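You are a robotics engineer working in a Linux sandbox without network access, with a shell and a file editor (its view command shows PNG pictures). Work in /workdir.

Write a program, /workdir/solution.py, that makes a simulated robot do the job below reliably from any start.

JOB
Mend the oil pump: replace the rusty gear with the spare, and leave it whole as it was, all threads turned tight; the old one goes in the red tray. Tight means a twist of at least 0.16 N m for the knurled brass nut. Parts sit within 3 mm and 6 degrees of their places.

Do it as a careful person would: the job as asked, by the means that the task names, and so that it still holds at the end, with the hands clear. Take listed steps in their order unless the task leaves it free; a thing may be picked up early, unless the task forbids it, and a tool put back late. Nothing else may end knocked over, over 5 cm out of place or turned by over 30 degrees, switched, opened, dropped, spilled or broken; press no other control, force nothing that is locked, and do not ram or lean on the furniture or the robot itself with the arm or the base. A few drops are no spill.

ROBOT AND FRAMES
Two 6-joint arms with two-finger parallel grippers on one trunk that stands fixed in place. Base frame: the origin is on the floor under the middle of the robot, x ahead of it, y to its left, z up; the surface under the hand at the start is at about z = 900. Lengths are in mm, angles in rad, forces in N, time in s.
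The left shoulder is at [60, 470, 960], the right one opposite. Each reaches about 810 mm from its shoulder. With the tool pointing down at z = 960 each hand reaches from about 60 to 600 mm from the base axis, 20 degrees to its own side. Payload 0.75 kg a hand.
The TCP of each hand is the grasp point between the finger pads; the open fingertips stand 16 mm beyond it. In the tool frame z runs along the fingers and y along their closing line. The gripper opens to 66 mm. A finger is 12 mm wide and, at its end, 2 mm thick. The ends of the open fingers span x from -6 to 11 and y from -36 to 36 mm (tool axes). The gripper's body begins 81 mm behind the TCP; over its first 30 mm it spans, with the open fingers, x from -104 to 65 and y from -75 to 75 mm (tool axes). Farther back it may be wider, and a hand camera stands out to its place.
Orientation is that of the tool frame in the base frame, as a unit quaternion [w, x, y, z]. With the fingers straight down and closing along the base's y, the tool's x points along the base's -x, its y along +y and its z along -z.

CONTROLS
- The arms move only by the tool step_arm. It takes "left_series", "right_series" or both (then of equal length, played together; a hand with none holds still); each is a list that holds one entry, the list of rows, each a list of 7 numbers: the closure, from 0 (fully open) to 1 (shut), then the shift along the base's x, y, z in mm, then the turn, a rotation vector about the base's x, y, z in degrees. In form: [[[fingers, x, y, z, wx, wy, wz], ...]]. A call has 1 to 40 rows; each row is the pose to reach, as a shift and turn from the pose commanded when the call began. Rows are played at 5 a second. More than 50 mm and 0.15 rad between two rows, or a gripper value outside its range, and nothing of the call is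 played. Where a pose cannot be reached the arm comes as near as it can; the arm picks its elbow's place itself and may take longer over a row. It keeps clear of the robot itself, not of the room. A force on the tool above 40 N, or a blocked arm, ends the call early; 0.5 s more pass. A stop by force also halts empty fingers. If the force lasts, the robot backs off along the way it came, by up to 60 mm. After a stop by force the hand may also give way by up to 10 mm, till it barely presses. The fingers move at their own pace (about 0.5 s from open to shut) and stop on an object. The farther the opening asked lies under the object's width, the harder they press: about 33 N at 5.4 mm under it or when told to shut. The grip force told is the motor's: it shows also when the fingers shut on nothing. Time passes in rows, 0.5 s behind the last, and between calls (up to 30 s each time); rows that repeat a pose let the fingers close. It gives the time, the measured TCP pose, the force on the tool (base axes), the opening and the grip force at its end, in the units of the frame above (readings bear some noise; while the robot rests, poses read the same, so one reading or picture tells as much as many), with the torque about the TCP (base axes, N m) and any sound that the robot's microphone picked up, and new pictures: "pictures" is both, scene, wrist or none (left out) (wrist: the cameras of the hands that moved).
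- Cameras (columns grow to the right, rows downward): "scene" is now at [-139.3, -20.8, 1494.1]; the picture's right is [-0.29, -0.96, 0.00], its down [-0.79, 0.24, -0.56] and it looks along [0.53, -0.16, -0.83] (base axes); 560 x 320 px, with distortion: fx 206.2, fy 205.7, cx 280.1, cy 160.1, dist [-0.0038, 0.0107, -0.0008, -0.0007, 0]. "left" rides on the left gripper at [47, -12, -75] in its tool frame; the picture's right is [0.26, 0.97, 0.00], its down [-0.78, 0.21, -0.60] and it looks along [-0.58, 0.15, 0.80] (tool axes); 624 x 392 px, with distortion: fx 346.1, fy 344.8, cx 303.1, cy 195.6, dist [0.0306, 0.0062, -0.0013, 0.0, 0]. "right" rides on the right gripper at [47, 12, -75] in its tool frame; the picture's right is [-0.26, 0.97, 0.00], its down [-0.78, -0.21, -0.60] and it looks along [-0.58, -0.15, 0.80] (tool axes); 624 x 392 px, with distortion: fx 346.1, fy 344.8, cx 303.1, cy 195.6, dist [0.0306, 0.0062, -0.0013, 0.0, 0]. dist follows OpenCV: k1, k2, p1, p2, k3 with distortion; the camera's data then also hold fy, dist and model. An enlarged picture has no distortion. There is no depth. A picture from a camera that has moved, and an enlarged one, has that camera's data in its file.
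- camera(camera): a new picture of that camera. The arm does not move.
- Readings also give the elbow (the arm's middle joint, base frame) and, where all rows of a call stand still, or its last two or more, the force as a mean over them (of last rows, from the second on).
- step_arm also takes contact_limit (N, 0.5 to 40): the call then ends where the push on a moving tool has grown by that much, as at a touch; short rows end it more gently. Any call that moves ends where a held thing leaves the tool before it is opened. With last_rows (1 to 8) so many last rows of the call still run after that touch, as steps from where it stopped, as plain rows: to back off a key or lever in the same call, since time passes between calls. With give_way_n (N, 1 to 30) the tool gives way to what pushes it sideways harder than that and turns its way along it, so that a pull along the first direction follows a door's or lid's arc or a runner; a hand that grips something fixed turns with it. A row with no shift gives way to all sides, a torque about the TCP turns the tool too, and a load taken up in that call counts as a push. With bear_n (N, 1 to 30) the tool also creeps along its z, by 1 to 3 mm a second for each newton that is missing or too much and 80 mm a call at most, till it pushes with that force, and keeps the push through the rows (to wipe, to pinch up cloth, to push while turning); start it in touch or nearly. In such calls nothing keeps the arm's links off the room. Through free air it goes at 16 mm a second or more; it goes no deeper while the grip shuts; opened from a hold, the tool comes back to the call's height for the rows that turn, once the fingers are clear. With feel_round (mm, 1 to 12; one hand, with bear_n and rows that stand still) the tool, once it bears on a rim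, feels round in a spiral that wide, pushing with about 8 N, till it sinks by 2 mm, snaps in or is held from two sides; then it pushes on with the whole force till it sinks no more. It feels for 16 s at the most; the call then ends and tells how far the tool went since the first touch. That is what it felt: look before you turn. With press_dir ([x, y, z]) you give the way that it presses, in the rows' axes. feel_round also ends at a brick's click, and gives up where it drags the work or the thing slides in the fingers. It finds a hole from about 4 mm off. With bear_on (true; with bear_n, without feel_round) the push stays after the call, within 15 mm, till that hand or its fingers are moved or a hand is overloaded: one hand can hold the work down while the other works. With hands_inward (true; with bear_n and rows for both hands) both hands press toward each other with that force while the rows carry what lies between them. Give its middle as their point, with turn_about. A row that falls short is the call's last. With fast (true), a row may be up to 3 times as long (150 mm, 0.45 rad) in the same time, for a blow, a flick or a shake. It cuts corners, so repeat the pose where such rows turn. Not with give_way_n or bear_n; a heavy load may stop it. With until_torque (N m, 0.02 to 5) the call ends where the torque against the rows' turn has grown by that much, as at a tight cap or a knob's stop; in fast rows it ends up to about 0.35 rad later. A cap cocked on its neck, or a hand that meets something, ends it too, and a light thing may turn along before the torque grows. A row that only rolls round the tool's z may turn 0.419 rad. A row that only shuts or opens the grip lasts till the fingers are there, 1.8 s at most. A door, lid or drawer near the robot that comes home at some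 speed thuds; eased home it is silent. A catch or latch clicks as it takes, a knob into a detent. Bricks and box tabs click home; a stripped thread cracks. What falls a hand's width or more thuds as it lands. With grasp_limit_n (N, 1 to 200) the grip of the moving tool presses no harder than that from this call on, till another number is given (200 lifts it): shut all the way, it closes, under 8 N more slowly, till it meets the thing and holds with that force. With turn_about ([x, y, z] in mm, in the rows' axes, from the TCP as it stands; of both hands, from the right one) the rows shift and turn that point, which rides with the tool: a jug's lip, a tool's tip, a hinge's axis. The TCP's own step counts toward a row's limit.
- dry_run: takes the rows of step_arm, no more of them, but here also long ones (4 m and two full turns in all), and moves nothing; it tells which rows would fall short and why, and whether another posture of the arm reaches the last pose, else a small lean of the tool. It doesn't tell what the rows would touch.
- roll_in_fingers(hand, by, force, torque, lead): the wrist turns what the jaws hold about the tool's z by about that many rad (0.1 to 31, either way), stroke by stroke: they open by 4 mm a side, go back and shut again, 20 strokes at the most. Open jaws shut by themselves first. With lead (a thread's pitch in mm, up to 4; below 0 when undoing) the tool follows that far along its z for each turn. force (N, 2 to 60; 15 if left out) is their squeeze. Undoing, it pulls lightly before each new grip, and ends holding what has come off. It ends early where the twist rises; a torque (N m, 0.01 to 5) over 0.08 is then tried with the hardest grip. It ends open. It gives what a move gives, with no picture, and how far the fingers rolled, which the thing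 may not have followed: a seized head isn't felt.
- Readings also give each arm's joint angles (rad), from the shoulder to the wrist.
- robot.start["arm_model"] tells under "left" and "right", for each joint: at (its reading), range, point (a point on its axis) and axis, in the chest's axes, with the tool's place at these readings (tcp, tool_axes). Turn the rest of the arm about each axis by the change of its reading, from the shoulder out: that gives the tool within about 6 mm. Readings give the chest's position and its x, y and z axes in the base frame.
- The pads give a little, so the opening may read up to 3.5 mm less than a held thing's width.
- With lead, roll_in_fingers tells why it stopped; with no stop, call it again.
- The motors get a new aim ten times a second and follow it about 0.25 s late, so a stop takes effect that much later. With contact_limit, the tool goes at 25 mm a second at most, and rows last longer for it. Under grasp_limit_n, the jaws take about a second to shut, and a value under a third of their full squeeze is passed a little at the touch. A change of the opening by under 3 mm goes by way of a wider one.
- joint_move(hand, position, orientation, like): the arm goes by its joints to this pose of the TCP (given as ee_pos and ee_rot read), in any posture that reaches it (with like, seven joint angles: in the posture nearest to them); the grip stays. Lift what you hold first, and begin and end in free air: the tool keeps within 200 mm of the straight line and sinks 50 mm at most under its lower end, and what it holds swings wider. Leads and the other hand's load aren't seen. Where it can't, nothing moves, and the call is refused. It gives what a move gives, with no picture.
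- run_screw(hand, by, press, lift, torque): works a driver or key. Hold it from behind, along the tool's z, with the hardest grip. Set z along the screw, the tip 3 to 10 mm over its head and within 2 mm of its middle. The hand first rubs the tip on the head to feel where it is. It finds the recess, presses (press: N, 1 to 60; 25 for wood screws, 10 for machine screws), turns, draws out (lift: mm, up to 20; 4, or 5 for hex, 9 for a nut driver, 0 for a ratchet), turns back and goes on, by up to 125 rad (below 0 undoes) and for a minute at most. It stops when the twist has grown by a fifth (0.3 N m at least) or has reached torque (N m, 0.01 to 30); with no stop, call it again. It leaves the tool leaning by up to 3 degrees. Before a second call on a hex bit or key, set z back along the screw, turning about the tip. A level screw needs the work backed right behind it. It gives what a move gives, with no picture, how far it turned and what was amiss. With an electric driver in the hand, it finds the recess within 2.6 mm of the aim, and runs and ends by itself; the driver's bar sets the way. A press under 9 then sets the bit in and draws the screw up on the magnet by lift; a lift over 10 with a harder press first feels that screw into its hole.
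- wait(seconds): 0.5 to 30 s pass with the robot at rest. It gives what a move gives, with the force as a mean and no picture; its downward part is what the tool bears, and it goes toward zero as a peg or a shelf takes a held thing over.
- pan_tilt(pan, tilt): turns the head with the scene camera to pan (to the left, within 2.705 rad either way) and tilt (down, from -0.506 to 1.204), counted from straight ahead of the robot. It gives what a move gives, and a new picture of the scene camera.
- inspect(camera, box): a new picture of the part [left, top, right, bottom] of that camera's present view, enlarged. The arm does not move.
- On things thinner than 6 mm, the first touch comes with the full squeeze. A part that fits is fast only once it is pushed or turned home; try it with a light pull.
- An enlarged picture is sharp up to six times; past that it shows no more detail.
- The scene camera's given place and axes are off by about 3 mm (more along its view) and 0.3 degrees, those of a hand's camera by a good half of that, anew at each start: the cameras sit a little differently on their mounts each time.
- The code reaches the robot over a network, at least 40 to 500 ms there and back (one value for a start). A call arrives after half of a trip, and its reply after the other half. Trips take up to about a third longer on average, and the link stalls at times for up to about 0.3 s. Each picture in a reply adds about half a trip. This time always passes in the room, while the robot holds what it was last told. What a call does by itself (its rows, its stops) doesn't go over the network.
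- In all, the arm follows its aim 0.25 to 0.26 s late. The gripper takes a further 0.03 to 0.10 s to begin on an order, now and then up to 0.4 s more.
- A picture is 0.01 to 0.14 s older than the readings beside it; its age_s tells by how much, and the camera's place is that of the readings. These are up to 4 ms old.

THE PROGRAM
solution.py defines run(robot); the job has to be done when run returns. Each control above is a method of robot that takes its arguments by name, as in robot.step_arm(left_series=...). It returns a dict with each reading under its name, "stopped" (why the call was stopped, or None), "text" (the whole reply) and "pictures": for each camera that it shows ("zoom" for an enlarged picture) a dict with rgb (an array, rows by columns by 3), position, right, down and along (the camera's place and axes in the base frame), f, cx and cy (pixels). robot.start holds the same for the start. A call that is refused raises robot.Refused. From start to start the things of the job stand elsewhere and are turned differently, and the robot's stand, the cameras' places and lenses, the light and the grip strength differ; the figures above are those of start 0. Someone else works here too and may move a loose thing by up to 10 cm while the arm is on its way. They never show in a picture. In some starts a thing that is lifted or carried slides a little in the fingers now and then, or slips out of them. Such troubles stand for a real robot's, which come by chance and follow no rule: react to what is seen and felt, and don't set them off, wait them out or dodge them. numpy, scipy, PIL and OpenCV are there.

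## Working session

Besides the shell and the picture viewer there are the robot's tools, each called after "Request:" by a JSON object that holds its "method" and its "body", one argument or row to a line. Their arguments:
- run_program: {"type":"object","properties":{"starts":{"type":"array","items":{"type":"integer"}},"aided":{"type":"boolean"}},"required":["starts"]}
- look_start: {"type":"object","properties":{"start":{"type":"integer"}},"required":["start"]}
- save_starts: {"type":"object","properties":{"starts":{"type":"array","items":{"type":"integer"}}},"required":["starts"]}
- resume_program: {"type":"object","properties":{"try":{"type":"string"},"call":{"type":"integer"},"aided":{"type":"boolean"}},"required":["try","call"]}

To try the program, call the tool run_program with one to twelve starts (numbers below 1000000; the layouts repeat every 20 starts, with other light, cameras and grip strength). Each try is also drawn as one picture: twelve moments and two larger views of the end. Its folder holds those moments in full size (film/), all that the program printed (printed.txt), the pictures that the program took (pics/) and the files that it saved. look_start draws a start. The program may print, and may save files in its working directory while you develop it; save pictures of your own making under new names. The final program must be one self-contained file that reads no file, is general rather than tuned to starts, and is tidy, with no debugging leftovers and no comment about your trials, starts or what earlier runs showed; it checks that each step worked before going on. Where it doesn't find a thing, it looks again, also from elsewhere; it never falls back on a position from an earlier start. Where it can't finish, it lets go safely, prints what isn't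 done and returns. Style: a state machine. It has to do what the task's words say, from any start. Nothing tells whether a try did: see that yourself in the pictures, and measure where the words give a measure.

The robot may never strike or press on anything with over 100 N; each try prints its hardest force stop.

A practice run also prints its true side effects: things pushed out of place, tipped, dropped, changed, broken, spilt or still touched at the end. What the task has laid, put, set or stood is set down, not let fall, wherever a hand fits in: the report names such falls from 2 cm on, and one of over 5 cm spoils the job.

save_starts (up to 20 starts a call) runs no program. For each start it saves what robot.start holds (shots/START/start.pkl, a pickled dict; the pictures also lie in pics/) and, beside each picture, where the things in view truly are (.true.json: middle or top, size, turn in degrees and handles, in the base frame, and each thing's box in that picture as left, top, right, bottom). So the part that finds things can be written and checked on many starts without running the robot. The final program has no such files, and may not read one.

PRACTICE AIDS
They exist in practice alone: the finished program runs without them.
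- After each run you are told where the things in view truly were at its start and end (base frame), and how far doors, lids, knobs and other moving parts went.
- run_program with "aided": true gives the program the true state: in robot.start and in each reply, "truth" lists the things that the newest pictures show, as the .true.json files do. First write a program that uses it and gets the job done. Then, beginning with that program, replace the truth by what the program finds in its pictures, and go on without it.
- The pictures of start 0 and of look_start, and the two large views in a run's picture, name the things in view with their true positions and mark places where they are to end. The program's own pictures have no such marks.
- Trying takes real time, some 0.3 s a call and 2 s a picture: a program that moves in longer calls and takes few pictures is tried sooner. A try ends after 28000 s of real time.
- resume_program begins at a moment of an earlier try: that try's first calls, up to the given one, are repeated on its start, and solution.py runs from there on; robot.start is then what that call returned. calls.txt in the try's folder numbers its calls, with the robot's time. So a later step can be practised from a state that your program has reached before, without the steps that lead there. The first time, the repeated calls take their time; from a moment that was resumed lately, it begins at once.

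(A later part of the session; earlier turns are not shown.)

Request:
{"method": "run_program", "body": {
  "starts": [80,81,82,83,84,85,86,88,89,90,91,92],
  "aided": false
}}

```text
start 80: the program ran to its end; ended at 1985 s after 1300 calls; force stops 0; side effects: none; picture: runs/023_start80/film.png
truly, at the start (base frame, mm): oil pump body middle [429.0, -100.0, 932.0], turned -73.0 degrees; splined driving gear middle [424.0, -83.0, 952.0], turned -73.0 degrees; spare middle [369.0, 211.0, 924.0], turned 132.0 degrees; pump cover middle [429.0, -100.0, 957.0], turned -73.0 degrees; knurled brass nut middle [379.0, -61.0, 962.0], turned -73.0 degrees; knurled brass nut middle [448.0, -40.0, 962.0], turned -73.0 degrees; knurled brass nut middle [410.0, -160.0, 962.0], turned -73.0 degrees; knurled brass nut middle [479.0, -139.0, 962.0], turned -73.0 degrees; red tray top [579.0, 141.0, 904.0], turned -94.0 degrees; spare part block middle [367.0, 99.0, 909.0], turned -97.0 degrees; pliers handle middle [541.0, -62.0, 906.0], turned to -0.0 degrees (shut 0.0, open 14.0); circlip pliers middle [571.0, -81.0, 905.0], turned -90.0 degrees; red tray middle [579.0, 141.0, 915.0], turned -94.0 degrees; leaflet middle [566.0, -451.0, 1033.0], turned -89.0 degrees; neutral switch middle [639.0, -146.0, 910.0], turned -135.0 degrees; washer middle [640.0, -188.0, 901.0], turned -90.0 degrees
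truly, at the end (base frame, mm): oil pump body middle [429.0, -100.0, 932.0], turned -73.0 degrees; splined driving gear middle [424.0, -83.0, 952.0], turned -72.0 degrees; pump cover middle [429.0, -101.0, 957.0], turned -73.0 degrees; knurled brass nut middle [379.0, -61.0, 962.0], turned -168.0 degrees; knurled brass nut middle [448.0, -40.0, 962.0], turned 48.0 degrees; knurled brass nut middle [410.0, -160.0, 962.0], turned -102.0 degrees; knurled brass nut middle [479.0, -139.0, 962.0], turned -20.0 degrees; rusty gear middle [587.0, 156.0, 928.0], turned -60.0 degrees; red tray top [579.0, 140.0, 904.0], turned -94.0 degrees; inspection cover middle [400.0, 460.0, 904.0], turned -90.0 degrees; leaflet middle [566.0, -451.0, 1033.0], turned -89.0 degrees; soak pan middle [615.0, 385.0, 925.0], turned -90.0 degrees; spare part block middle [367.0, 99.0, 909.0], turned -97.0 degrees; gauge lifter middle [680.0, 541.0, 1011.0], slid to -0.0 (shut 0.0, open 20.0)
truly, parts that move: pliers handle turns from 0 (shut) to 14 (open) degrees: -0 at the start, -0 to -0 on the way, -0 at the end; gauge lifter slides from 0 (shut) to 20 (open) mm: -0 at the start, -0 to -0 on the way, -0 at the end; spanners drawer slides from 0 (shut) to 400 (open) mm: 0 at the start, 0 to 0 on the way, 0 at the end; hosed input shaft turns from 0 (shut) to 360 (open) degrees: -0 at the start, -0 to -0 on the way, -0 at the end
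SCRAP_GEAR: the left arm stopped: stopped in row 8 (left hand): the held thing left the tool; the commanded pose is now the measured one
the rusty gear slipped out of the fingers
FIT_NUT: the nut 2 has not taken the thread
FIT_NUT: the right arm stopped: stopped in row 2 (right hand): the held thing left the tool; the commanded pose is now the measured one
the nut 4 slipped out of the fingers
FIT_NUT: the right hand finds no grasp on the nut 4
FIT_NUT: the right arm stopped: stopped in row 1 (right hand): the held thing left the tool; the commanded pose is now the measured one
the nut 4 slipped out of the fingers
The nut 1 is tight at 0.33 N m.
The nut 2 is tight at 0.29 N m.
The nut 3 is tight at 0.26 N m.
The nut 4 is tight at 0.23 N m.
The pump is mended and the rusty gear is in the red tray.

start 81: the program ran to its end; ended at 2700 s after 1546 calls; force stops 0; side effects: none; picture: runs/023_start81/film.png
truly, at the start (base frame, mm): oil pump body middle [463.0, -118.0, 932.0], turned -102.0 degrees; splined driving gear middle [467.0, -100.0, 952.0], turned -102.0 degrees; spare middle [434.0, 172.0, 922.0], turned -100.0 degrees; pump cover middle [463.0, -118.0, 957.0], turned -102.0 degrees; knurled brass nut middle [439.0, -60.0, 962.0], turned -102.0 degrees; knurled brass nut middle [509.0, -74.0, 962.0], turned -102.0 degrees; knurled brass nut middle [417.0, -161.0, 962.0], turned -102.0 degrees; knurled brass nut middle [488.0, -176.0, 962.0], turned -102.0 degrees; red tray top [618.0, 168.0, 904.0], turned -73.0 degrees; spare part block middle [422.0, 92.0, 909.0], turned -76.0 degrees; pliers handle middle [591.0, -63.0, 906.0], turned to -0.0 degrees (shut 0.0, open 14.0); circlip pliers middle [621.0, -81.0, 905.0],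 turned -90.0 degrees; red tray middle [618.0, 168.0, 915.0], turned -73.0 degrees; leaflet middle [588.0, -462.0, 1033.0], turned -88.0 degrees; neutral switch middle [689.0, -147.0, 910.0], turned -135.0 degrees
truly, at the end (base frame, mm): oil pump body middle [463.0, -118.0, 932.0], turned -102.0 degrees; splined driving gear middle [466.0, -101.0, 952.0], turned -100.0 degrees; spare middle [459.0, -136.0, 941.0], turned 92.0 degrees; pump cover middle [462.0, -119.0, 957.0], turned -102.0 degrees; knurled brass nut middle [438.0, -60.0, 962.0], turned -52.0 degrees; knurled brass nut middle [509.0, -74.0, 962.0], turned -55.0 degrees; knurled brass nut middle [417.0, -162.0, 962.0], turned -155.0 degrees; knurled brass nut middle [488.0, -176.0, 962.0], turned -65.0 degrees; rusty gear middle [612.0, 180.0, 928.0], turned -60.0 degrees; red tray top [618.0, 168.0, 904.0], turned -73.0 degrees; inspection cover middle [450.0, 460.0, 904.0], turned -90.0 degrees; leaflet middle [588.0, -462.0, 1033.0], turned -88.0 degrees
truly, parts that move: pliers handle turns from 0 (shut) to 14 (open) degrees: -0 at the start, -0 to -0 on the way, -0 at the end; spanners drawer slides from 0 (shut) to 400 (open) mm: 0 at the start, 0 to 0 on the way, 0 at the end; bearings drawer slides from 0 (shut) to 400 (open) mm: 0 at the start, 0 to 0 on the way, 0 at the end
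FIT_NUT: the nut 4 has not taken the thread
The nut 1 is tight at 0.22 N m.
The nut 2 is tight at 0.24 N m.
The nut 3 is tight at 0.24 N m.
TIGHTEN: the nut 4 does not get tight
The nut 4 is tight at 0.22 N m.
The pump is mended and the rusty gear is in the red tray.

start 82: the program ran to its end; ended at 1605 s after 1011 calls; force stops 0; side effects: none; picture: runs/023_start82/film.png
truly, at the start (base frame, mm): oil pump body middle [421.0, -119.0, 932.0], turned -86.0 degrees; splined driving gear middle [420.0, -101.0, 952.0], turned -86.0 degrees; spare middle [361.0, 205.0, 924.0], turned -103.0 degrees; pump cover middle [421.0, -119.0, 957.0], turned -86.0 degrees; knurled brass nut middle [382.0, -69.0, 962.0], turned -86.0 degrees; knurled brass nut middle [454.0, -64.0, 962.0], turned -86.0 degrees; knurled brass nut middle [388.0, -173.0, 962.0], turned -86.0 degrees; knurled brass nut middle [460.0, -168.0, 962.0], turned -86.0 degrees; red tray top [580.0, 150.0, 904.0], turned -108.0 degrees; spare part block middle [353.0, 107.0, 909.0], turned -85.0 degrees; pliers handle middle [541.0, -63.0, 906.0], turned to -0.0 degrees (shut 0.0, open 14.0); red tray middle [580.0, 150.0, 915.0], turned -108.0 degrees; leaflet middle [550.0, -448.0, 1033.0], turned -92.0 degrees; circlip pliers middle [571.0, -81.0, 905.0], turned -90.0 degrees; neutral switch middle [639.0, -147.0, 910.0], turned -135.0 degrees; washer middle [640.0, -188.0, 901.0], turned -90.0 degrees
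truly, at the end (base frame, mm): oil pump body middle [421.0, -119.0, 932.0], turned -86.0 degrees; splined driving gear middle [419.0, -101.0, 952.0], turned -87.0 degrees; pump cover middle [420.0, -119.0, 957.0], turned -87.0 degrees; knurled brass nut middle [395.0, -197.0, 921.0], turned -143.0 degrees; knurled brass nut middle [453.0, -64.0, 962.0], turned -48.0 degrees; knurled brass nut middle [460.0, -168.0, 962.0], turned -162.0 degrees; rusty gear middle [581.0, 172.0, 928.0], turned -34.0 degrees; red tray top [580.0, 150.0, 904.0], turned -108.0 degrees; inspection cover middle [400.0, 460.0, 904.0], turned -90.0 degrees; leaflet middle [550.0, -448.0, 1033.0], turned -92.0 degrees; soak pan middle [615.0, 385.0, 925.0], turned -90.0 degrees; spare part block middle [353.0, 107.0, 909.0], turned -85.0 degrees
truly, parts that move: pliers handle turns from 0 (shut) to 14 (open) degrees: -0 at the start, -0 to -0 on the way, -0 at the end; gauge lifter slides from 0 (shut) to 20 (open) mm: -0 at the start, -0 to -0 on the way, -0 at the end; spanners drawer slides from 0 (shut) to 400 (open) mm: 0 at the start, 0 to 0 on the way, 0 at the end; hosed input shaft turns from 0 (shut) to 360 (open) degrees: -0 at the start, -0 to -0 on the way, -0 at the end
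SCRAP_GEAR: the red tray is not where it was
FIT_NUT: the right arm stopped: stopped in row 12 (right hand): the held thing left the tool; the commanded pose is now the measured one
the nut 1 slipped out of the fingers
FIT_NUT: the right hand finds no grasp on the nut 1
FIT_NUT: no hand can take the nut 1 as it lies
FIT_NUT: no hand can take the nut 1 as it lies
FIT_NUT: no hand can take the nut 1 as it lies
FIT_NUT: no hand can take the nut 1 as it lies
FIT_NUT: the nut 3 slipped out of the fingers
FIND: the nut 3 is nowhere to be seen
FIND: the nut 3 is nowhere to be seen
The nut 2 is tight at 0.24 N m.
The nut 4 is tight at 0.29 N m.
Not done: FIT_NUT nut 1, FIT_NUT nut 3

start 83: the program ran to its end; ended at 1173 s after 616 calls; force stops 6, the hardest at 45 N; side effects: none; picture: runs/023_start83/film.png
truly, at the start (base frame, mm): oil pump body middle [362.0, -137.0, 932.0], turned -112.0 degrees; splined driving gear middle [369.0, -120.0, 952.0], turned -112.0 degrees; spare middle [396.0, 143.0, 924.0], turned -142.0 degrees; pump cover middle [362.0, -137.0, 957.0], turned -112.0 degrees; knurled brass nut middle [348.0, -75.0, 962.0], turned -112.0 degrees; knurled brass nut middle [415.0, -102.0, 962.0], turned -112.0 degrees; knurled brass nut middle [309.0, -172.0, 962.0], turned -112.0 degrees; knurled brass nut middle [375.0, -199.0, 962.0], turned -112.0 degrees; red tray top [510.0, 83.0, 904.0], turned -92.0 degrees; spare part block middle [335.0, 50.0, 909.0], turned -90.0 degrees; red tray middle [510.0, 83.0, 915.0], turned -92.0 degrees; pliers handle middle [491.0, -113.0, 906.0], turned to -0.0 degrees (shut 0.0, open 14.0); circlip pliers middle [521.0, -131.0, 905.0], turned -90.0 degrees; neutral switch middle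 [589.0, -197.0, 910.0], turned -135.0 degrees; breather middle [592.0, -217.0, 907.0], turned 37.0 degrees; washer middle [590.0, -238.0, 901.0], turned -90.0 degrees
truly, at the end (base frame, mm): oil pump body middle [362.0, -137.0, 932.0], turned -112.0 degrees; splined driving gear middle [368.0, -120.0, 952.0], turned -113.0 degrees; spare middle [299.0, -301.0, 924.0], turned -146.0 degrees; pump cover middle [330.0, -431.0, 911.0], turned -92.0 degrees; knurled brass nut middle [338.0, -270.0, 909.0], turned 173.0 degrees; knurled brass nut middle [339.0, -332.0, 909.0], turned 175.0 degrees; knurled brass nut middle [297.0, -252.0, 909.0], turned -170.0 degrees; knurled brass nut middle [368.0, -300.0, 909.0], turned -157.0 degrees; rusty gear middle [356.0, -152.0, 951.0], turned -93.0 degrees; red tray top [510.0, 83.0, 904.0], turned -92.0 degrees; inspection cover middle [350.0, 410.0, 904.0], turned -90.0 degrees; leaflet middle [490.0, -523.0, 1033.0], turned -94.0 degrees; soak pan middle [565.0, 335.0, 925.0], turned -90.0 degrees; dial gauge middle [645.0, 510.0, 1005.0], turned -90.0 degrees
truly, parts that move: pliers handle turns from 0 (shut) to 14 (open) degrees: -0 at the start, -0 to -0 on the way, -0 at the end; gauge lifter slides from 0 (shut) to 20 (open) mm: -0 at the start, -0 to -0 on the way, -0 at the end; bolted input shaft turns from 0 (shut) to 360 (open) degrees: 0 at the start, 0 to 0 on the way, 0 at the end; gauge needle turns from 0 (shut) to 270 (open) degrees: -0 at the start, -0 to -0 on the way, -0 at the end; spanners drawer slides from 0 (shut) to 400 (open) mm: 0 at the start, 0 to 0 on the way, 0 at the end; bearings drawer slides from 0 (shut) to 400 (open) mm: 0 at the start, 0 to 0 on the way, 0 at the end
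SCRAP_GEAR: the rusty gear slipped out of the fingers
FIND: the rusty gear is nowhere to be seen
SCRAP_GEAR: the rusty gear is not where it was
FIND: the rusty gear is nowhere to be seen
FIT_GEAR: the right arm stopped: stopped in row 5 (right hand): the force on the tool passed its limit at 43 N (the readings are from after the stop); the commanded pose is now the measured one
FIT_GEAR: the right arm stopped: stopped in row 9 (right hand): the force on the tool passed its limit at 40 N (the readings are from after the stop); the commanded pose is now the measured one
FIT_GEAR: the right arm stopped: stopped in row 5 (right hand): the force on the tool passed its limit at 42 N (the readings are from after the stop); the commanded pose is now the measured one
FIT_GEAR: the right arm stopped: stopped in row 8 (right hand): the force on the tool passed its limit at 40 N (the readings are from after the stop); the commanded pose is now the measured one
FIT_GEAR: the right arm stopped: stopped in row 7 (right hand): the force on the tool passed its limit at 41 N (the readings are from after the stop); the commanded pose is now the measured one
FIT_GEAR: the right arm stopped: stopped in row 1 (right hand): the force on the tool passed its limit at 45 N (the readings are from after the stop); the commanded pose is now the measured one
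Not done: SCRAP_GEAR rusty gear, FIT_GEAR spare, FIT_COVER cover, FIT_NUT nut 1, FIT_NUT nut 2, FIT_NUT nut 3, FIT_NUT nut 4, INSPECT

start 84: the program ran to its end; ended at 1357 s after 836 calls; force stops 0; side effects: none; picture: runs/023_start84/film.png
truly, at the start (base frame, mm): oil pump body middle [370.0, -130.0, 932.0], turned -89.0 degrees; splined driving gear middle [369.0, -112.0, 952.0], turned -89.0 degrees; spare middle [332.0, 94.0, 924.0], turned -134.0 degrees; pump cover middle [370.0, -130.0, 957.0], turned -89.0 degrees; knurled brass nut middle [333.0, -78.0, 962.0], turned -89.0 degrees; knurled brass nut middle [405.0, -77.0, 962.0], turned -89.0 degrees; knurled brass nut middle [335.0, -182.0, 962.0], turned -89.0 degrees; knurled brass nut middle [407.0, -181.0, 962.0], turned -89.0 degrees; red tray top [548.0, 217.0, 904.0], turned -82.0 degrees; spare part block middle [372.0, 232.0, 909.0], turned -94.0 degrees; pliers handle middle [542.0, 37.0, 906.0], turned to -0.0 degrees (shut 0.0, open 14.0); circlip pliers middle [571.0, 19.0, 905.0], turned -90.0 degrees; red tray middle [548.0, 217.0, 915.0], turned -82.0 degrees; leaflet middle [569.0, -342.0, 1033.0], turned -90.0 degrees; neutral switch middle [639.0, -47.0, 910.0], turned -135.0 degrees; pump drive gear middle [661.0, 4.0, 907.0], turned -96.0 degrees
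truly, at the end (base frame, mm): oil pump body middle [370.0, -130.0, 932.0], turned -89.0 degrees; splined driving gear middle [369.0, -112.0, 952.0], turned -89.0 degrees; pump cover middle [369.0, -130.0, 957.0], turned -89.0 degrees; knurled brass nut middle [333.0, -78.0, 962.0], turned 15.0 degrees; knurled brass nut middle [405.0, -77.0, 962.0], turned -115.0 degrees; knurled brass nut middle [335.0, -182.0, 962.0], turned -147.0 degrees; knurled brass nut middle [407.0, -181.0, 962.0], turned -74.0 degrees; rusty gear middle [542.0, 217.0, 928.0], turned -60.0 degrees; red tray top [548.0, 217.0, 904.0], turned -82.0 degrees; inspection cover middle [400.0, 560.0, 904.0], turned -90.0 degrees; spare part block middle [372.0, 232.0, 909.0], turned -94.0 degrees; leaflet middle [569.0, -342.0, 1033.0], turned -90.0 degrees; soak pan middle [615.0, 485.0, 925.0], turned -90.0 degrees; red tray middle [548.0, 217.0, 915.0], turned -82.0 degrees; spanners drawer middle [459.0, -500.0, 740.0], slid to 0.0 (shut 0.0, open 400.0)
truly, parts that move: pliers handle turns from 0 (shut) to 14 (open) degrees: -0 at the start, -0 to -0 on the way, -0 at the end; spanners drawer slides from 0 (shut) to 400 (open) mm: 0 at the start, 0 to 0 on the way, 0 at the end; bearings drawer slides from 0 (shut) to 400 (open) mm: 0 at the start, 0 to 0 on the way, 0 at the end
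SCRAP_GEAR: the rusty gear is not where it was
The nut 1 is tight at 0.38 N m.
The nut 2 is tight at 0.32 N m.
The nut 3 is tight at 0.37 N m.
The nut 4 is tight at 0.29 N m.
The pump is mended and the rusty gear is in the red tray.

start 85: the simulator could not run this start; take another

start 86: the program ran to its end; ended at 2468 s after 1530 calls; force stops 0; side effects: none; picture: runs/023_start86/film.png
truly, at the start (base frame, mm): oil pump body middle [389.0, -52.0, 932.0], turned -100.0 degrees; splined driving gear middle [392.0, -34.0, 952.0], turned -100.0 degrees; spare middle [405.0, 281.0, 924.0], turned 151.0 degrees; pump cover middle [389.0, -52.0, 957.0], turned -100.0 degrees; knurled brass nut middle [362.0, 5.0, 962.0], turned -100.0 degrees; knurled brass nut middle [433.0, -7.0, 962.0], turned -100.0 degrees; knurled brass nut middle [344.0, -97.0, 962.0], turned -100.0 degrees; knurled brass nut middle [415.0, -110.0, 962.0], turned -100.0 degrees; red tray top [546.0, 160.0, 904.0], turned -85.0 degrees; spare part block middle [361.0, 139.0, 909.0], turned -85.0 degrees; red tray middle [546.0, 160.0, 915.0], turned -85.0 degrees; pliers handle middle [541.0, -12.0, 906.0], turned to -0.0 degrees (shut 0.0, open 14.0); circlip pliers middle [571.0, -31.0, 905.0], turned -90.0 degrees; inspection cover middle [400.0, 510.0, 904.0], turned -90.0 degrees; neutral switch middle [639.0, -96.0, 910.0], turned -135.0 degrees; breather middle [642.0, -117.0, 907.0], turned 37.0 degrees
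truly, at the end (base frame, mm): oil pump body middle [388.0, -53.0, 932.0], turned -99.0 degrees; splined driving gear middle [391.0, -35.0, 952.0], turned -100.0 degrees; pump cover middle [388.0, -52.0, 957.0], turned -99.0 degrees; knurled brass nut middle [361.0, 5.0, 962.0], turned -66.0 degrees; knurled brass nut middle [432.0, -7.0, 962.0], turned -92.0 degrees; knurled brass nut middle [344.0, -98.0, 962.0], turned 179.0 degrees; knurled brass nut middle [415.0, -110.0, 962.0], turned -84.0 degrees; rusty gear middle [530.0, 171.0, 928.0], turned -28.0 degrees; red tray top [546.0, 160.0, 904.0], turned -85.0 degrees; inspection cover middle [400.0, 510.0, 904.0], turned -90.0 degrees; leaflet middle [555.0, -426.0, 1033.0], turned -90.0 degrees; spare part block middle [361.0, 139.0, 909.0], turned -85.0 degrees; soak pan middle [615.0, 435.0, 925.0], turned -90.0 degrees
truly, parts that move: pliers handle turns from 0 (shut) to 14 (open) degrees: -0 at the start, -0 to -0 on the way, -0 at the end; spanners drawer slides from 0 (shut) to 400 (open) mm: 0 at the start, 0 to 0 on the way, 0 at the end; bearings drawer slides from 0 (shut) to 400 (open) mm: 0 at the start, 0 to 0 on the way, 0 at the end
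FIT_COVER: the cover is not where it was
The nut 1 is tight at 0.21 N m.
The nut 2 is tight at 0.25 N m.
The nut 3 is tight at 0.21 N m.
The nut 4 is tight at 0.22 N m.
The pump is mended and the rusty gear is in the red tray.

start 88: the program ran to its end; ended at 1323 s after 807 calls; force stops 0; side effects: none; picture: runs/023_start88/film.png
truly, at the start (base frame, mm): oil pump body middle [338.0, -126.0, 932.0], turned -102.0 degrees; splined driving gear middle [341.0, -108.0, 952.0], turned -102.0 degrees; spare middle [464.0, -27.0, 924.0], turned 174.0 degrees; pump cover middle [338.0, -126.0, 957.0], turned -102.0 degrees; knurled brass nut middle [313.0, -68.0, 962.0], turned -102.0 degrees; knurled brass nut middle [383.0, -82.0, 962.0], turned -102.0 degrees; knurled brass nut middle [292.0, -170.0, 962.0], turned -102.0 degrees; knurled brass nut middle [363.0, -184.0, 962.0], turned -102.0 degrees; red tray top [508.0, 110.0, 904.0], turned -63.0 degrees; gauge needle middle [602.0, 517.0, 1063.0], turned to -0.0 degrees (shut 0.0, open 270.0); inspection cover middle [350.0, 410.0, 904.0], turned -90.0 degrees; gauge lifter middle [630.0, 491.0, 1011.0], slid to -0.0 (shut 0.0, open 20.0); soak pan middle [565.0, 335.0, 925.0], turned -90.0 degrees; dial gauge middle [645.0, 510.0, 1005.0], turned -90.0 degrees; pliers handle middle [491.0, -112.0, 906.0], turned to -0.0 degrees (shut 0.0, open 14.0); circlip pliers middle [521.0, -131.0, 905.0], turned -90.0 degrees
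truly, at the end (base frame, mm): oil pump body middle [338.0, -126.0, 932.0], turned -102.0 degrees; splined driving gear middle [341.0, -108.0, 952.0], turned -103.0 degrees; spare middle [334.0, -143.0, 941.0], turned -175.0 degrees; pump cover middle [337.0, -126.0, 957.0], turned -102.0 degrees; knurled brass nut middle [313.0, -68.0, 962.0], turned -18.0 degrees; knurled brass nut middle [383.0, -82.0, 962.0], turned -19.0 degrees; knurled brass nut middle [292.0, -170.0, 962.0], turned 148.0 degrees; knurled brass nut middle [362.0, -184.0, 962.0], turned -87.0 degrees; rusty gear middle [497.0, 120.0, 928.0], turned -74.0 degrees; red tray top [508.0, 109.0, 904.0], turned -63.0 degrees; inspection cover middle [350.0, 410.0, 904.0], turned -90.0 degrees; leaflet middle [509.0, -522.0, 1033.0], turned -88.0 degrees; gauge lifter middle [630.0, 491.0, 1011.0], slid to -0.0 (shut 0.0, open 20.0); soak pan middle [565.0, 335.0, 925.0], turned -90.0 degrees; dial gauge middle [645.0, 510.0, 1005.0], turned -90.0 degrees; spare part block middle [345.0, 94.0, 909.0], turned -110.0 degrees
truly, parts that move: gauge needle turns from 0 (shut) to 270 (open) degrees: -0 at the start, -0 to -0 on the way, -0 at the end; gauge lifter slides from 0 (shut) to 20 (open) mm: -0 at the start, -0 to -0 on the way, -0 at the end; pliers handle turns from 0 (shut) to 14 (open) degrees: -0 at the start, -0 to -0 on the way, -0 at the end; spanners drawer slides from 0 (shut) to 400 (open) mm: 0 at the start, 0 to 0 on the way, 0 at the end
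The nut 1 is tight at 0.35 N m.
The nut 2 is tight at 0.29 N m.
The nut 3 is tight at 0.33 N m.
The nut 4 is tight at 0.25 N m.
The pump is mended and the rusty gear is in the red tray.

start 89: the program ran to its end; ended at 2550 s after 1571 calls; force stops 0; side effects: none; picture: runs/023_start89/film.png
truly, at the start (base frame, mm): oil pump body middle [455.0, -123.0, 932.0], turned -86.0 degrees; splined driving gear middle [454.0, -105.0, 952.0], turned -86.0 degrees; spare middle [357.0, 44.0, 924.0], turned 114.0 degrees; pump cover middle [455.0, -123.0, 957.0], turned -86.0 degrees; knurled brass nut middle [416.0, -73.0, 962.0], turned -86.0 degrees; knurled brass nut middle [487.0, -68.0, 962.0], turned -86.0 degrees; knurled brass nut middle [422.0, -177.0, 962.0], turned -86.0 degrees; knurled brass nut middle [494.0, -172.0, 962.0], turned -86.0 degrees; red tray top [601.0, 124.0, 904.0], turned -81.0 degrees; spare part block middle [453.0, 46.0, 909.0], turned -92.0 degrees; pliers handle middle [591.0, -113.0, 906.0], turned to -0.0 degrees (shut 0.0, open 14.0); circlip pliers middle [621.0, -131.0, 905.0], turned -90.0 degrees; red tray middle [601.0, 124.0, 915.0], turned -81.0 degrees; inspection cover middle [450.0, 410.0, 904.0], turned -90.0 degrees; neutral switch middle [689.0, -197.0, 910.0], turned -135.0 degrees; breather middle [692.0, -217.0, 907.0], turned 37.0 degrees
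truly, at the end (base frame, mm): oil pump body middle [455.0, -123.0, 932.0], turned -86.0 degrees; splined driving gear middle [454.0, -104.0, 952.0], turned -86.0 degrees; pump cover middle [455.0, -122.0, 957.0], turned -86.0 degrees; knurled brass nut middle [415.0, -73.0, 962.0], turned 179.0 degrees; knurled brass nut middle [487.0, -68.0, 962.0], turned -79.0 degrees; knurled brass nut middle [422.0, -177.0, 962.0], turned -166.0 degrees; knurled brass nut middle [494.0, -172.0, 962.0], turned -67.0 degrees; rusty gear middle [591.0, 132.0, 928.0], turned -27.0 degrees; red tray top [601.0, 124.0, 904.0], turned -81.0 degrees; inspection cover middle [450.0, 410.0, 904.0], turned -90.0 degrees; leaflet middle [605.0, -497.0, 1033.0], turned -91.0 degrees
truly, parts that move: pliers handle turns from 0 (shut) to 14 (open) degrees: -0 at the start, -0 to -0 on the way, -0 at the end; spanners drawer slides from 0 (shut) to 400 (open) mm: 0 at the start, 0 to 0 on the way, 0 at the end; hosed input shaft turns from 0 (shut) to 360 (open) degrees: -0 at the start, -0 to -0 on the way, -0 at the end
SCRAP_GEAR: the left arm stopped: stopped in row 3 (left hand): the held thing left the tool; the commanded pose is now the measured one
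the rusty gear slipped out of the fingers
FIT_NUT: the right arm stopped: stopped in row 8 (right hand): the held thing left the tool; the commanded pose is now the measured one
the nut 3 slipped out of the fingers
FIT_NUT: the nut 3 slipped out of the fingers
FIT_NUT: the right arm stopped: stopped in row 5 (right hand): the held thing left the tool; the commanded pose is now the measured one
the nut 3 slipped out of the fingers
The nut 1 is tight at 0.26 N m.
The nut 2 is tight at 0.25 N m.
The nut 3 is tight at 0.27 N m.
The nut 4 is tight at 0.22 N m.
The pump is mended and the rusty gear is in the red tray.

start 90: the program ran to its end; ended at 1552 s after 815 calls; force stops 0; side effects: none; picture: runs/023_start90/film.png
truly, at the start (base frame, mm): oil pump body middle [369.0, -147.0, 932.0], turned -72.0 degrees; splined driving gear middle [363.0, -130.0, 952.0], turned -72.0 degrees; spare middle [382.0, 165.0, 924.0], turned 140.0 degrees; pump cover middle [369.0, -147.0, 957.0], turned -72.0 degrees; knurled brass nut middle [318.0, -109.0, 962.0], turned -72.0 degrees; knurled brass nut middle [386.0, -86.0, 962.0], turned -72.0 degrees; knurled brass nut middle [351.0, -207.0, 962.0], turned -72.0 degrees; knurled brass nut middle [419.0, -185.0, 962.0], turned -72.0 degrees; red tray top [510.0, 93.0, 904.0], turned -70.0 degrees; spare part block middle [308.0, 53.0, 909.0], turned -99.0 degrees; pliers handle middle [491.0, -112.0, 906.0], turned to -0.0 degrees (shut 0.0, open 14.0); red tray middle [510.0, 93.0, 915.0], turned -70.0 degrees; circlip pliers middle [521.0, -131.0, 905.0], turned -90.0 degrees; neutral switch middle [589.0, -196.0, 910.0], turned -135.0 degrees; breather middle [592.0, -217.0, 907.0], turned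 37.0 degrees; washer middle [590.0, -238.0, 901.0], turned -90.0 degrees
truly, at the end (base frame, mm): oil pump body middle [369.0, -147.0, 932.0], turned -72.0 degrees; splined driving gear middle [363.0, -130.0, 952.0], turned -71.0 degrees; spare middle [374.0, -164.0, 941.0], turned 154.0 degrees; pump cover middle [368.0, -147.0, 957.0], turned -72.0 degrees; knurled brass nut middle [318.0, -109.0, 962.0], turned -164.0 degrees; knurled brass nut middle [386.0, -86.0, 962.0], turned 18.0 degrees; knurled brass nut middle [351.0, -207.0, 962.0], turned -123.0 degrees; knurled brass nut middle [419.0, -185.0, 962.0], turned -24.0 degrees; rusty gear middle [501.0, 104.0, 928.0], turned -75.0 degrees; red tray top [510.0, 93.0, 904.0], turned -70.0 degrees; inspection cover middle [350.0, 410.0, 904.0], turned -90.0 degrees; leaflet middle [509.0, -517.0, 1033.0], turned -93.0 degrees; gauge lifter middle [630.0, 491.0, 1011.0], slid to -0.0 (shut 0.0, open 20.0); soak pan middle [565.0, 335.0, 925.0], turned -90.0 degrees; dial gauge middle [645.0, 510.0, 1005.0], turned -90.0 degrees
truly, parts that move: pliers handle turns from 0 (shut) to 14 (open) degrees: -0 at the start, -0 to -0 on the way, -0 at the end; gauge lifter slides from 0 (shut) to 20 (open) mm: -0 at the start, -0 to -0 on the way, -0 at the end; bolted input shaft turns from 0 (shut) to 360 (open) degrees: 0 at the start, 0 to 0 on the way, 0 at the end; gauge needle turns from 0 (shut) to 270 (open) degrees: -0 at the start, -0 to -0 on the way, -0 at the end
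The nut 1 is tight at 0.28 N m.
The nut 2 is tight at 0.26 N m.
The nut 3 is tight at 0.23 N m.
The nut 4 is tight at 0.26 N m.
The pump is mended and the rusty gear is in the red tray.

start 91: the program ran to its end; ended at 2374 s after 1452 calls; force stops 0; side effects: none; picture: runs/023_start91/film.png
truly, at the start (base frame, mm): oil pump body middle [443.0, -92.0, 932.0], turned -81.0 degrees; splined driving gear middle [440.0, -75.0, 952.0], turned -81.0 degrees; spare middle [290.0, -131.0, 924.0], turned -157.0 degrees; pump cover middle [443.0, -92.0, 957.0], turned -81.0 degrees; knurled brass nut middle [399.0, -47.0, 962.0], turned -81.0 degrees; knurled brass nut middle [470.0, -35.0, 962.0], turned -81.0 degrees; knurled brass nut middle [415.0, -149.0, 962.0], turned -81.0 degrees; knurled brass nut middle [486.0, -138.0, 962.0], turned -81.0 degrees; red tray top [586.0, 160.0, 904.0], turned -62.0 degrees; spare part block middle [414.0, 129.0, 909.0], turned -98.0 degrees; pliers handle middle [541.0, -62.0, 906.0], turned to -0.0 degrees (shut 0.0, open 14.0); leaflet middle [543.0, -439.0, 1033.0], turned -89.0 degrees; circlip pliers middle [571.0, -81.0, 905.0], turned -90.0 degrees; red tray middle [586.0, 160.0, 915.0], turned -62.0 degrees; neutral switch middle [639.0, -146.0, 910.0], turned -135.0 degrees; washer middle [640.0, -188.0, 901.0], turned -90.0 degrees
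truly, at the end (base frame, mm): oil pump body middle [443.0, -92.0, 932.0], turned -81.0 degrees; splined driving gear middle [440.0, -74.0, 952.0], turned -81.0 degrees; pump cover middle [442.0, -92.0, 957.0], turned -81.0 degrees; knurled brass nut middle [399.0, -46.0, 962.0], turned -168.0 degrees; knurled brass nut middle [470.0, -35.0, 962.0], turned -98.0 degrees; knurled brass nut middle [415.0, -149.0, 962.0], turned -123.0 degrees; knurled brass nut middle [486.0, -138.0, 962.0], turned -31.0 degrees; rusty gear middle [575.0, 169.0, 928.0], turned -57.0 degrees; red tray top [586.0, 160.0, 904.0], turned -62.0 degrees; inspection cover middle [400.0, 460.0, 904.0], turned -90.0 degrees; leaflet middle [543.0, -439.0, 1033.0], turned -89.0 degrees; soak pan middle [615.0, 385.0, 925.0], turned -90.0 degrees; spare part block middle [414.0, 129.0, 909.0], turned -98.0 degrees; gauge lifter middle [680.0, 541.0, 1011.0], slid to -0.0 (shut 0.0, open 20.0)
truly, parts that move: pliers handle turns from 0 (shut) to 14 (open) degrees: -0 at the start, -0 to -0 on the way, -0 at the end; gauge lifter slides from 0 (shut) to 20 (open) mm: -0 at the start, -0 to -0 on the way, -0 at the end; bolted input shaft turns from 0 (shut) to 360 (open) degrees: 0 at the start, 0 to 0 on the way, 0 at the end; spanners drawer slides from 0 (shut) to 400 (open) mm: 0 at the start, 0 to 0 on the way, 0 at the end; hosed input shaft turns from 0 (shut) to 360 (open) degrees: -0 at the start, -0 to -0 on the way, -0 at the end
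SCRAP_GEAR: the rusty gear is not where it was
FIT_NUT: the nut 4 has not taken the thread
The nut 1 is tight at 0.30 N m.
The nut 2 is tight at 0.24 N m.
The nut 3 is tight at 0.27 N m.
The nut 4 is tight at 0.23 N m.
The pump is mended and the rusty gear is in the red tray.

start 92: the program ran to its end; ended at 1456 s after 784 calls; force stops 0; side effects: none; picture: runs/023_start92/film.png
truly, at the start (base frame, mm): oil pump body middle [376.0, -130.0, 932.0], turned -83.0 degrees; splined driving gear middle [374.0, -113.0, 952.0], turned -83.0 degrees; spare middle [511.0, -37.0, 924.0], turned 48.0 degrees; pump cover middle [376.0, -130.0, 957.0], turned -83.0 degrees; knurled brass nut middle [334.0, -83.0, 962.0], turned -83.0 degrees; knurled brass nut middle [406.0, -75.0, 962.0], turned -83.0 degrees; knurled brass nut middle [346.0, -186.0, 962.0], turned -83.0 degrees; knurled brass nut middle [418.0, -178.0, 962.0], turned -83.0 degrees; red tray top [552.0, 113.0, 904.0], turned -89.0 degrees; spare part block middle [373.0, 129.0, 909.0], turned -75.0 degrees; red tray middle [552.0, 113.0, 915.0], turned -89.0 degrees; pliers handle middle [541.0, -63.0, 906.0], turned to -0.0 degrees (shut 0.0, open 14.0); leaflet middle [553.0, -473.0, 1033.0], turned -92.0 degrees; circlip pliers middle [571.0, -81.0, 905.0], turned -90.0 degrees; washer middle [640.0, -188.0, 901.0], turned -90.0 degrees; cap nut middle [643.0, -202.0, 904.0], turned -90.0 degrees
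truly, at the end (base frame, mm): oil pump body middle [376.0, -130.0, 932.0], turned -83.0 degrees; splined driving gear middle [374.0, -113.0, 952.0], turned -83.0 degrees; spare middle [378.0, -149.0, 941.0], turned 52.0 degrees; pump cover middle [376.0, -131.0, 957.0], turned -83.0 degrees; knurled brass nut middle [334.0, -83.0, 962.0], turned -160.0 degrees; knurled brass nut middle [405.0, -75.0, 962.0], turned -14.0 degrees; knurled brass nut middle [346.0, -186.0, 962.0], turned -133.0 degrees; knurled brass nut middle [418.0, -178.0, 962.0], turned -61.0 degrees; rusty gear middle [546.0, 124.0, 928.0], turned -58.0 degrees; red tray top [552.0, 113.0, 904.0], turned -89.0 degrees; inspection cover middle [400.0, 460.0, 904.0], turned -90.0 degrees; leaflet middle [553.0, -473.0, 1033.0], turned -92.0 degrees; spare part block middle [373.0, 129.0, 909.0], turned -75.0 degrees; soak pan middle [615.0, 385.0, 925.0], turned -90.0 degrees; gauge lifter middle [680.0, 541.0, 1011.0], slid to -0.0 (shut 0.0, open 20.0)
truly, parts that move: pliers handle turns from 0 (shut) to 14 (open) degrees: -0 at the start, -0 to -0 on the way, -0 at the end; gauge lifter slides from 0 (shut) to 20 (open) mm: -0 at the start, -0 to -0 on the way, -0 at the end; spanners drawer slides from 0 (shut) to 400 (open) mm: 0 at the start, 0 to 0 on the way, 0 at the end
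The nut 1 is tight at 0.26 N m.
The nut 2 is tight at 0.34 N m.
The nut 3 is tight at 0.24 N m.
The nut 4 is tight at 0.38 N m.
The pump is mended and the rusty gear is in the red tray.
```

```bash
cd /workdir && cp solution.py /tmp/solution_v8.py && md5sum solution.py && ls runs/023_start83 runs/023_start83/pics | head -30
```

```text
9cbef950a06819804173c2c53cd87654  solution.py
runs/023_start83:
calls.txt
film
film.png
pics
printed.txt
solution.py

runs/023_start83/pics:
000_left.json
000_left.png
000_right.json
000_right.png
000_scene.json
000_scene.png
006_scene.json
006_scene.png
007_zoom.json
007_zoom.png
008_zoom.json
008_zoom.png
009_zoom.json
009_zoom.png
010_zoom.json
010_zoom.png
011_zoom.json
011_zoom.png
013_zoom.json
013_zoom.png
014_zoom.json
```

View /workdir/runs/023_start83/film.png

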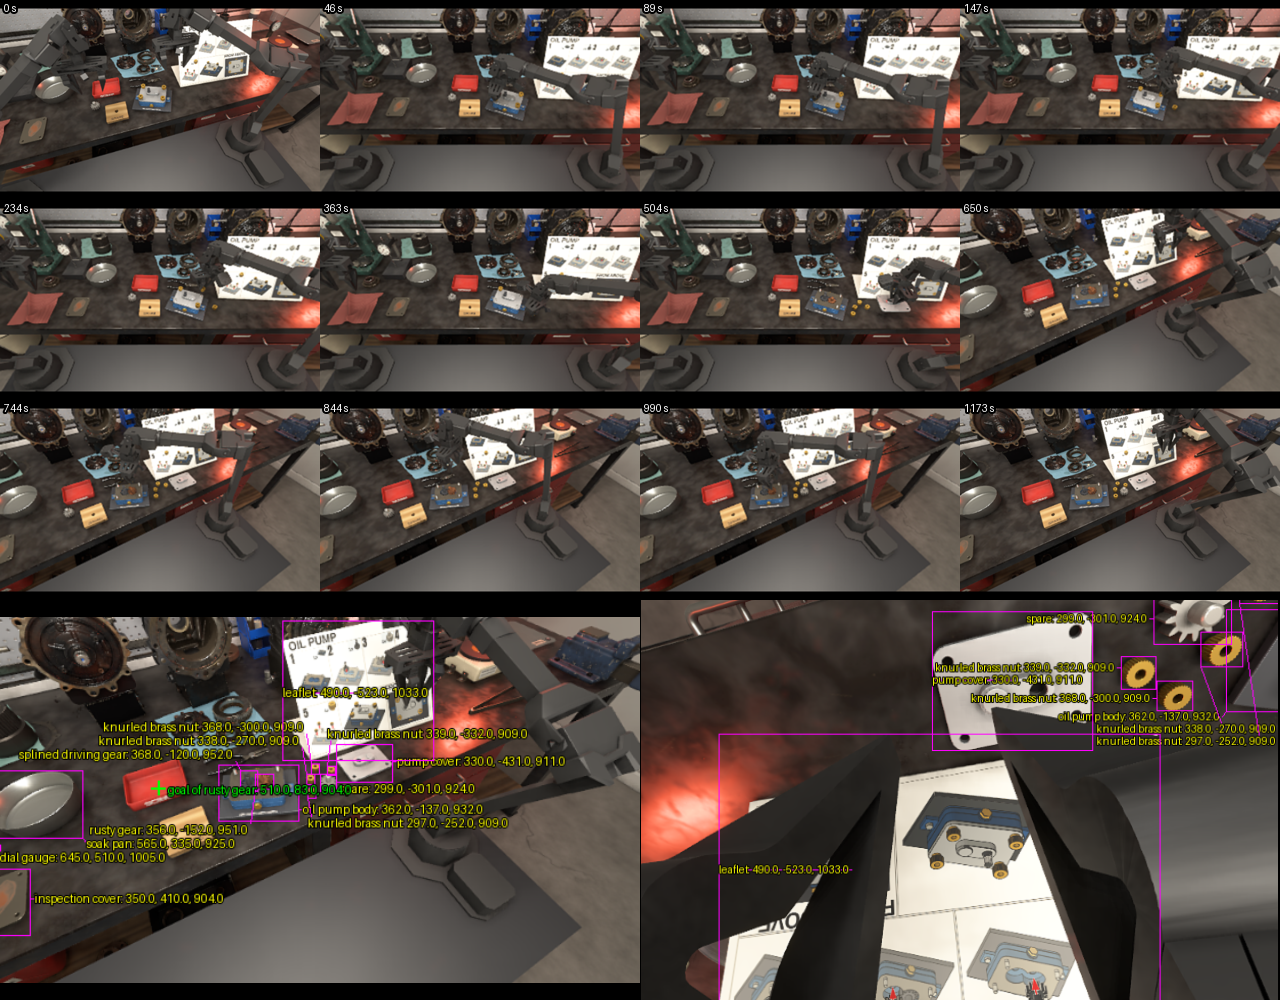

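View /workdir/runs/023_start82/film.png

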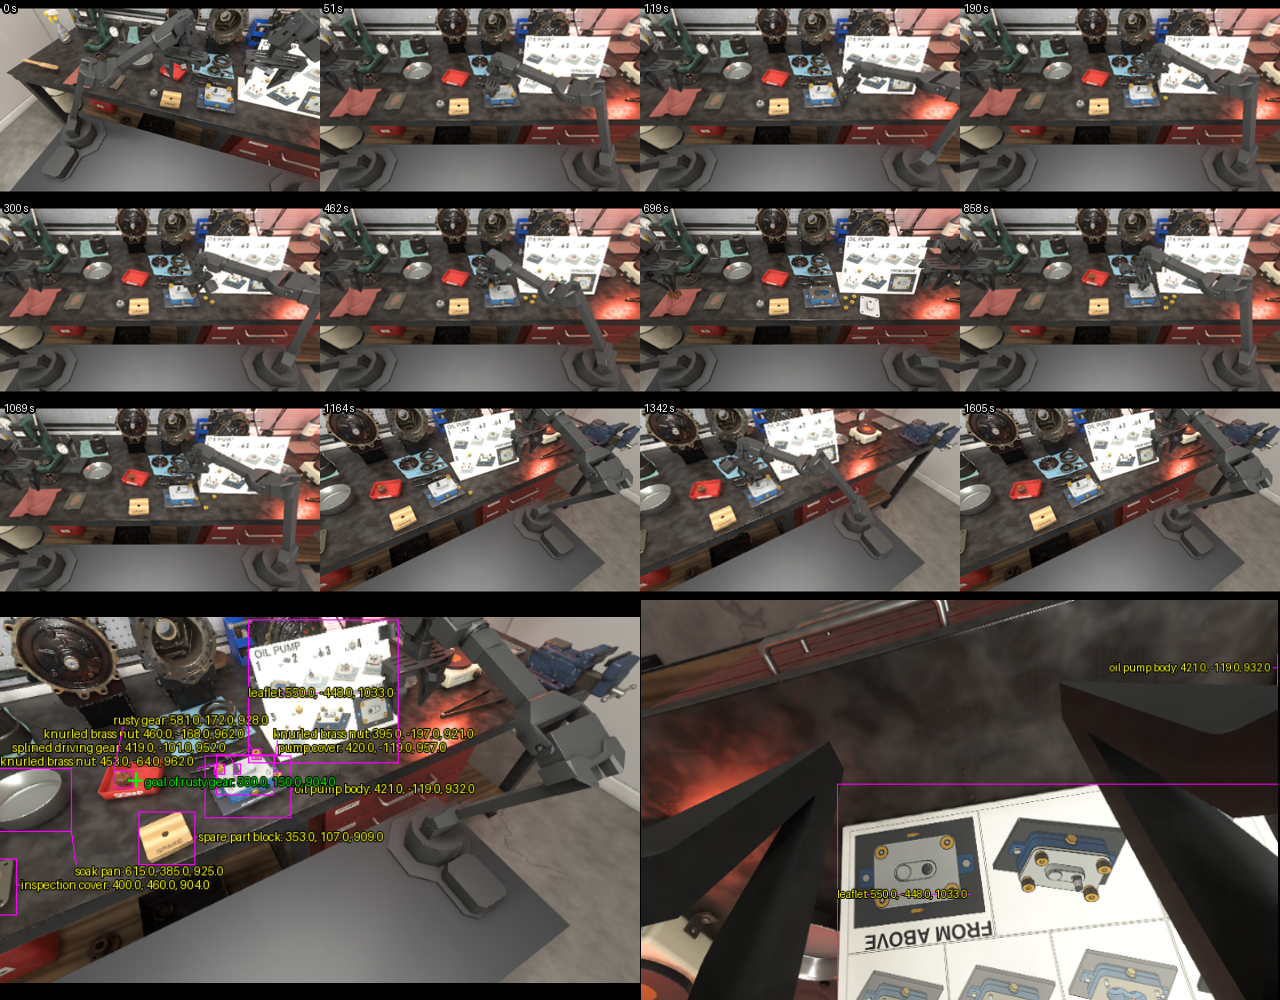

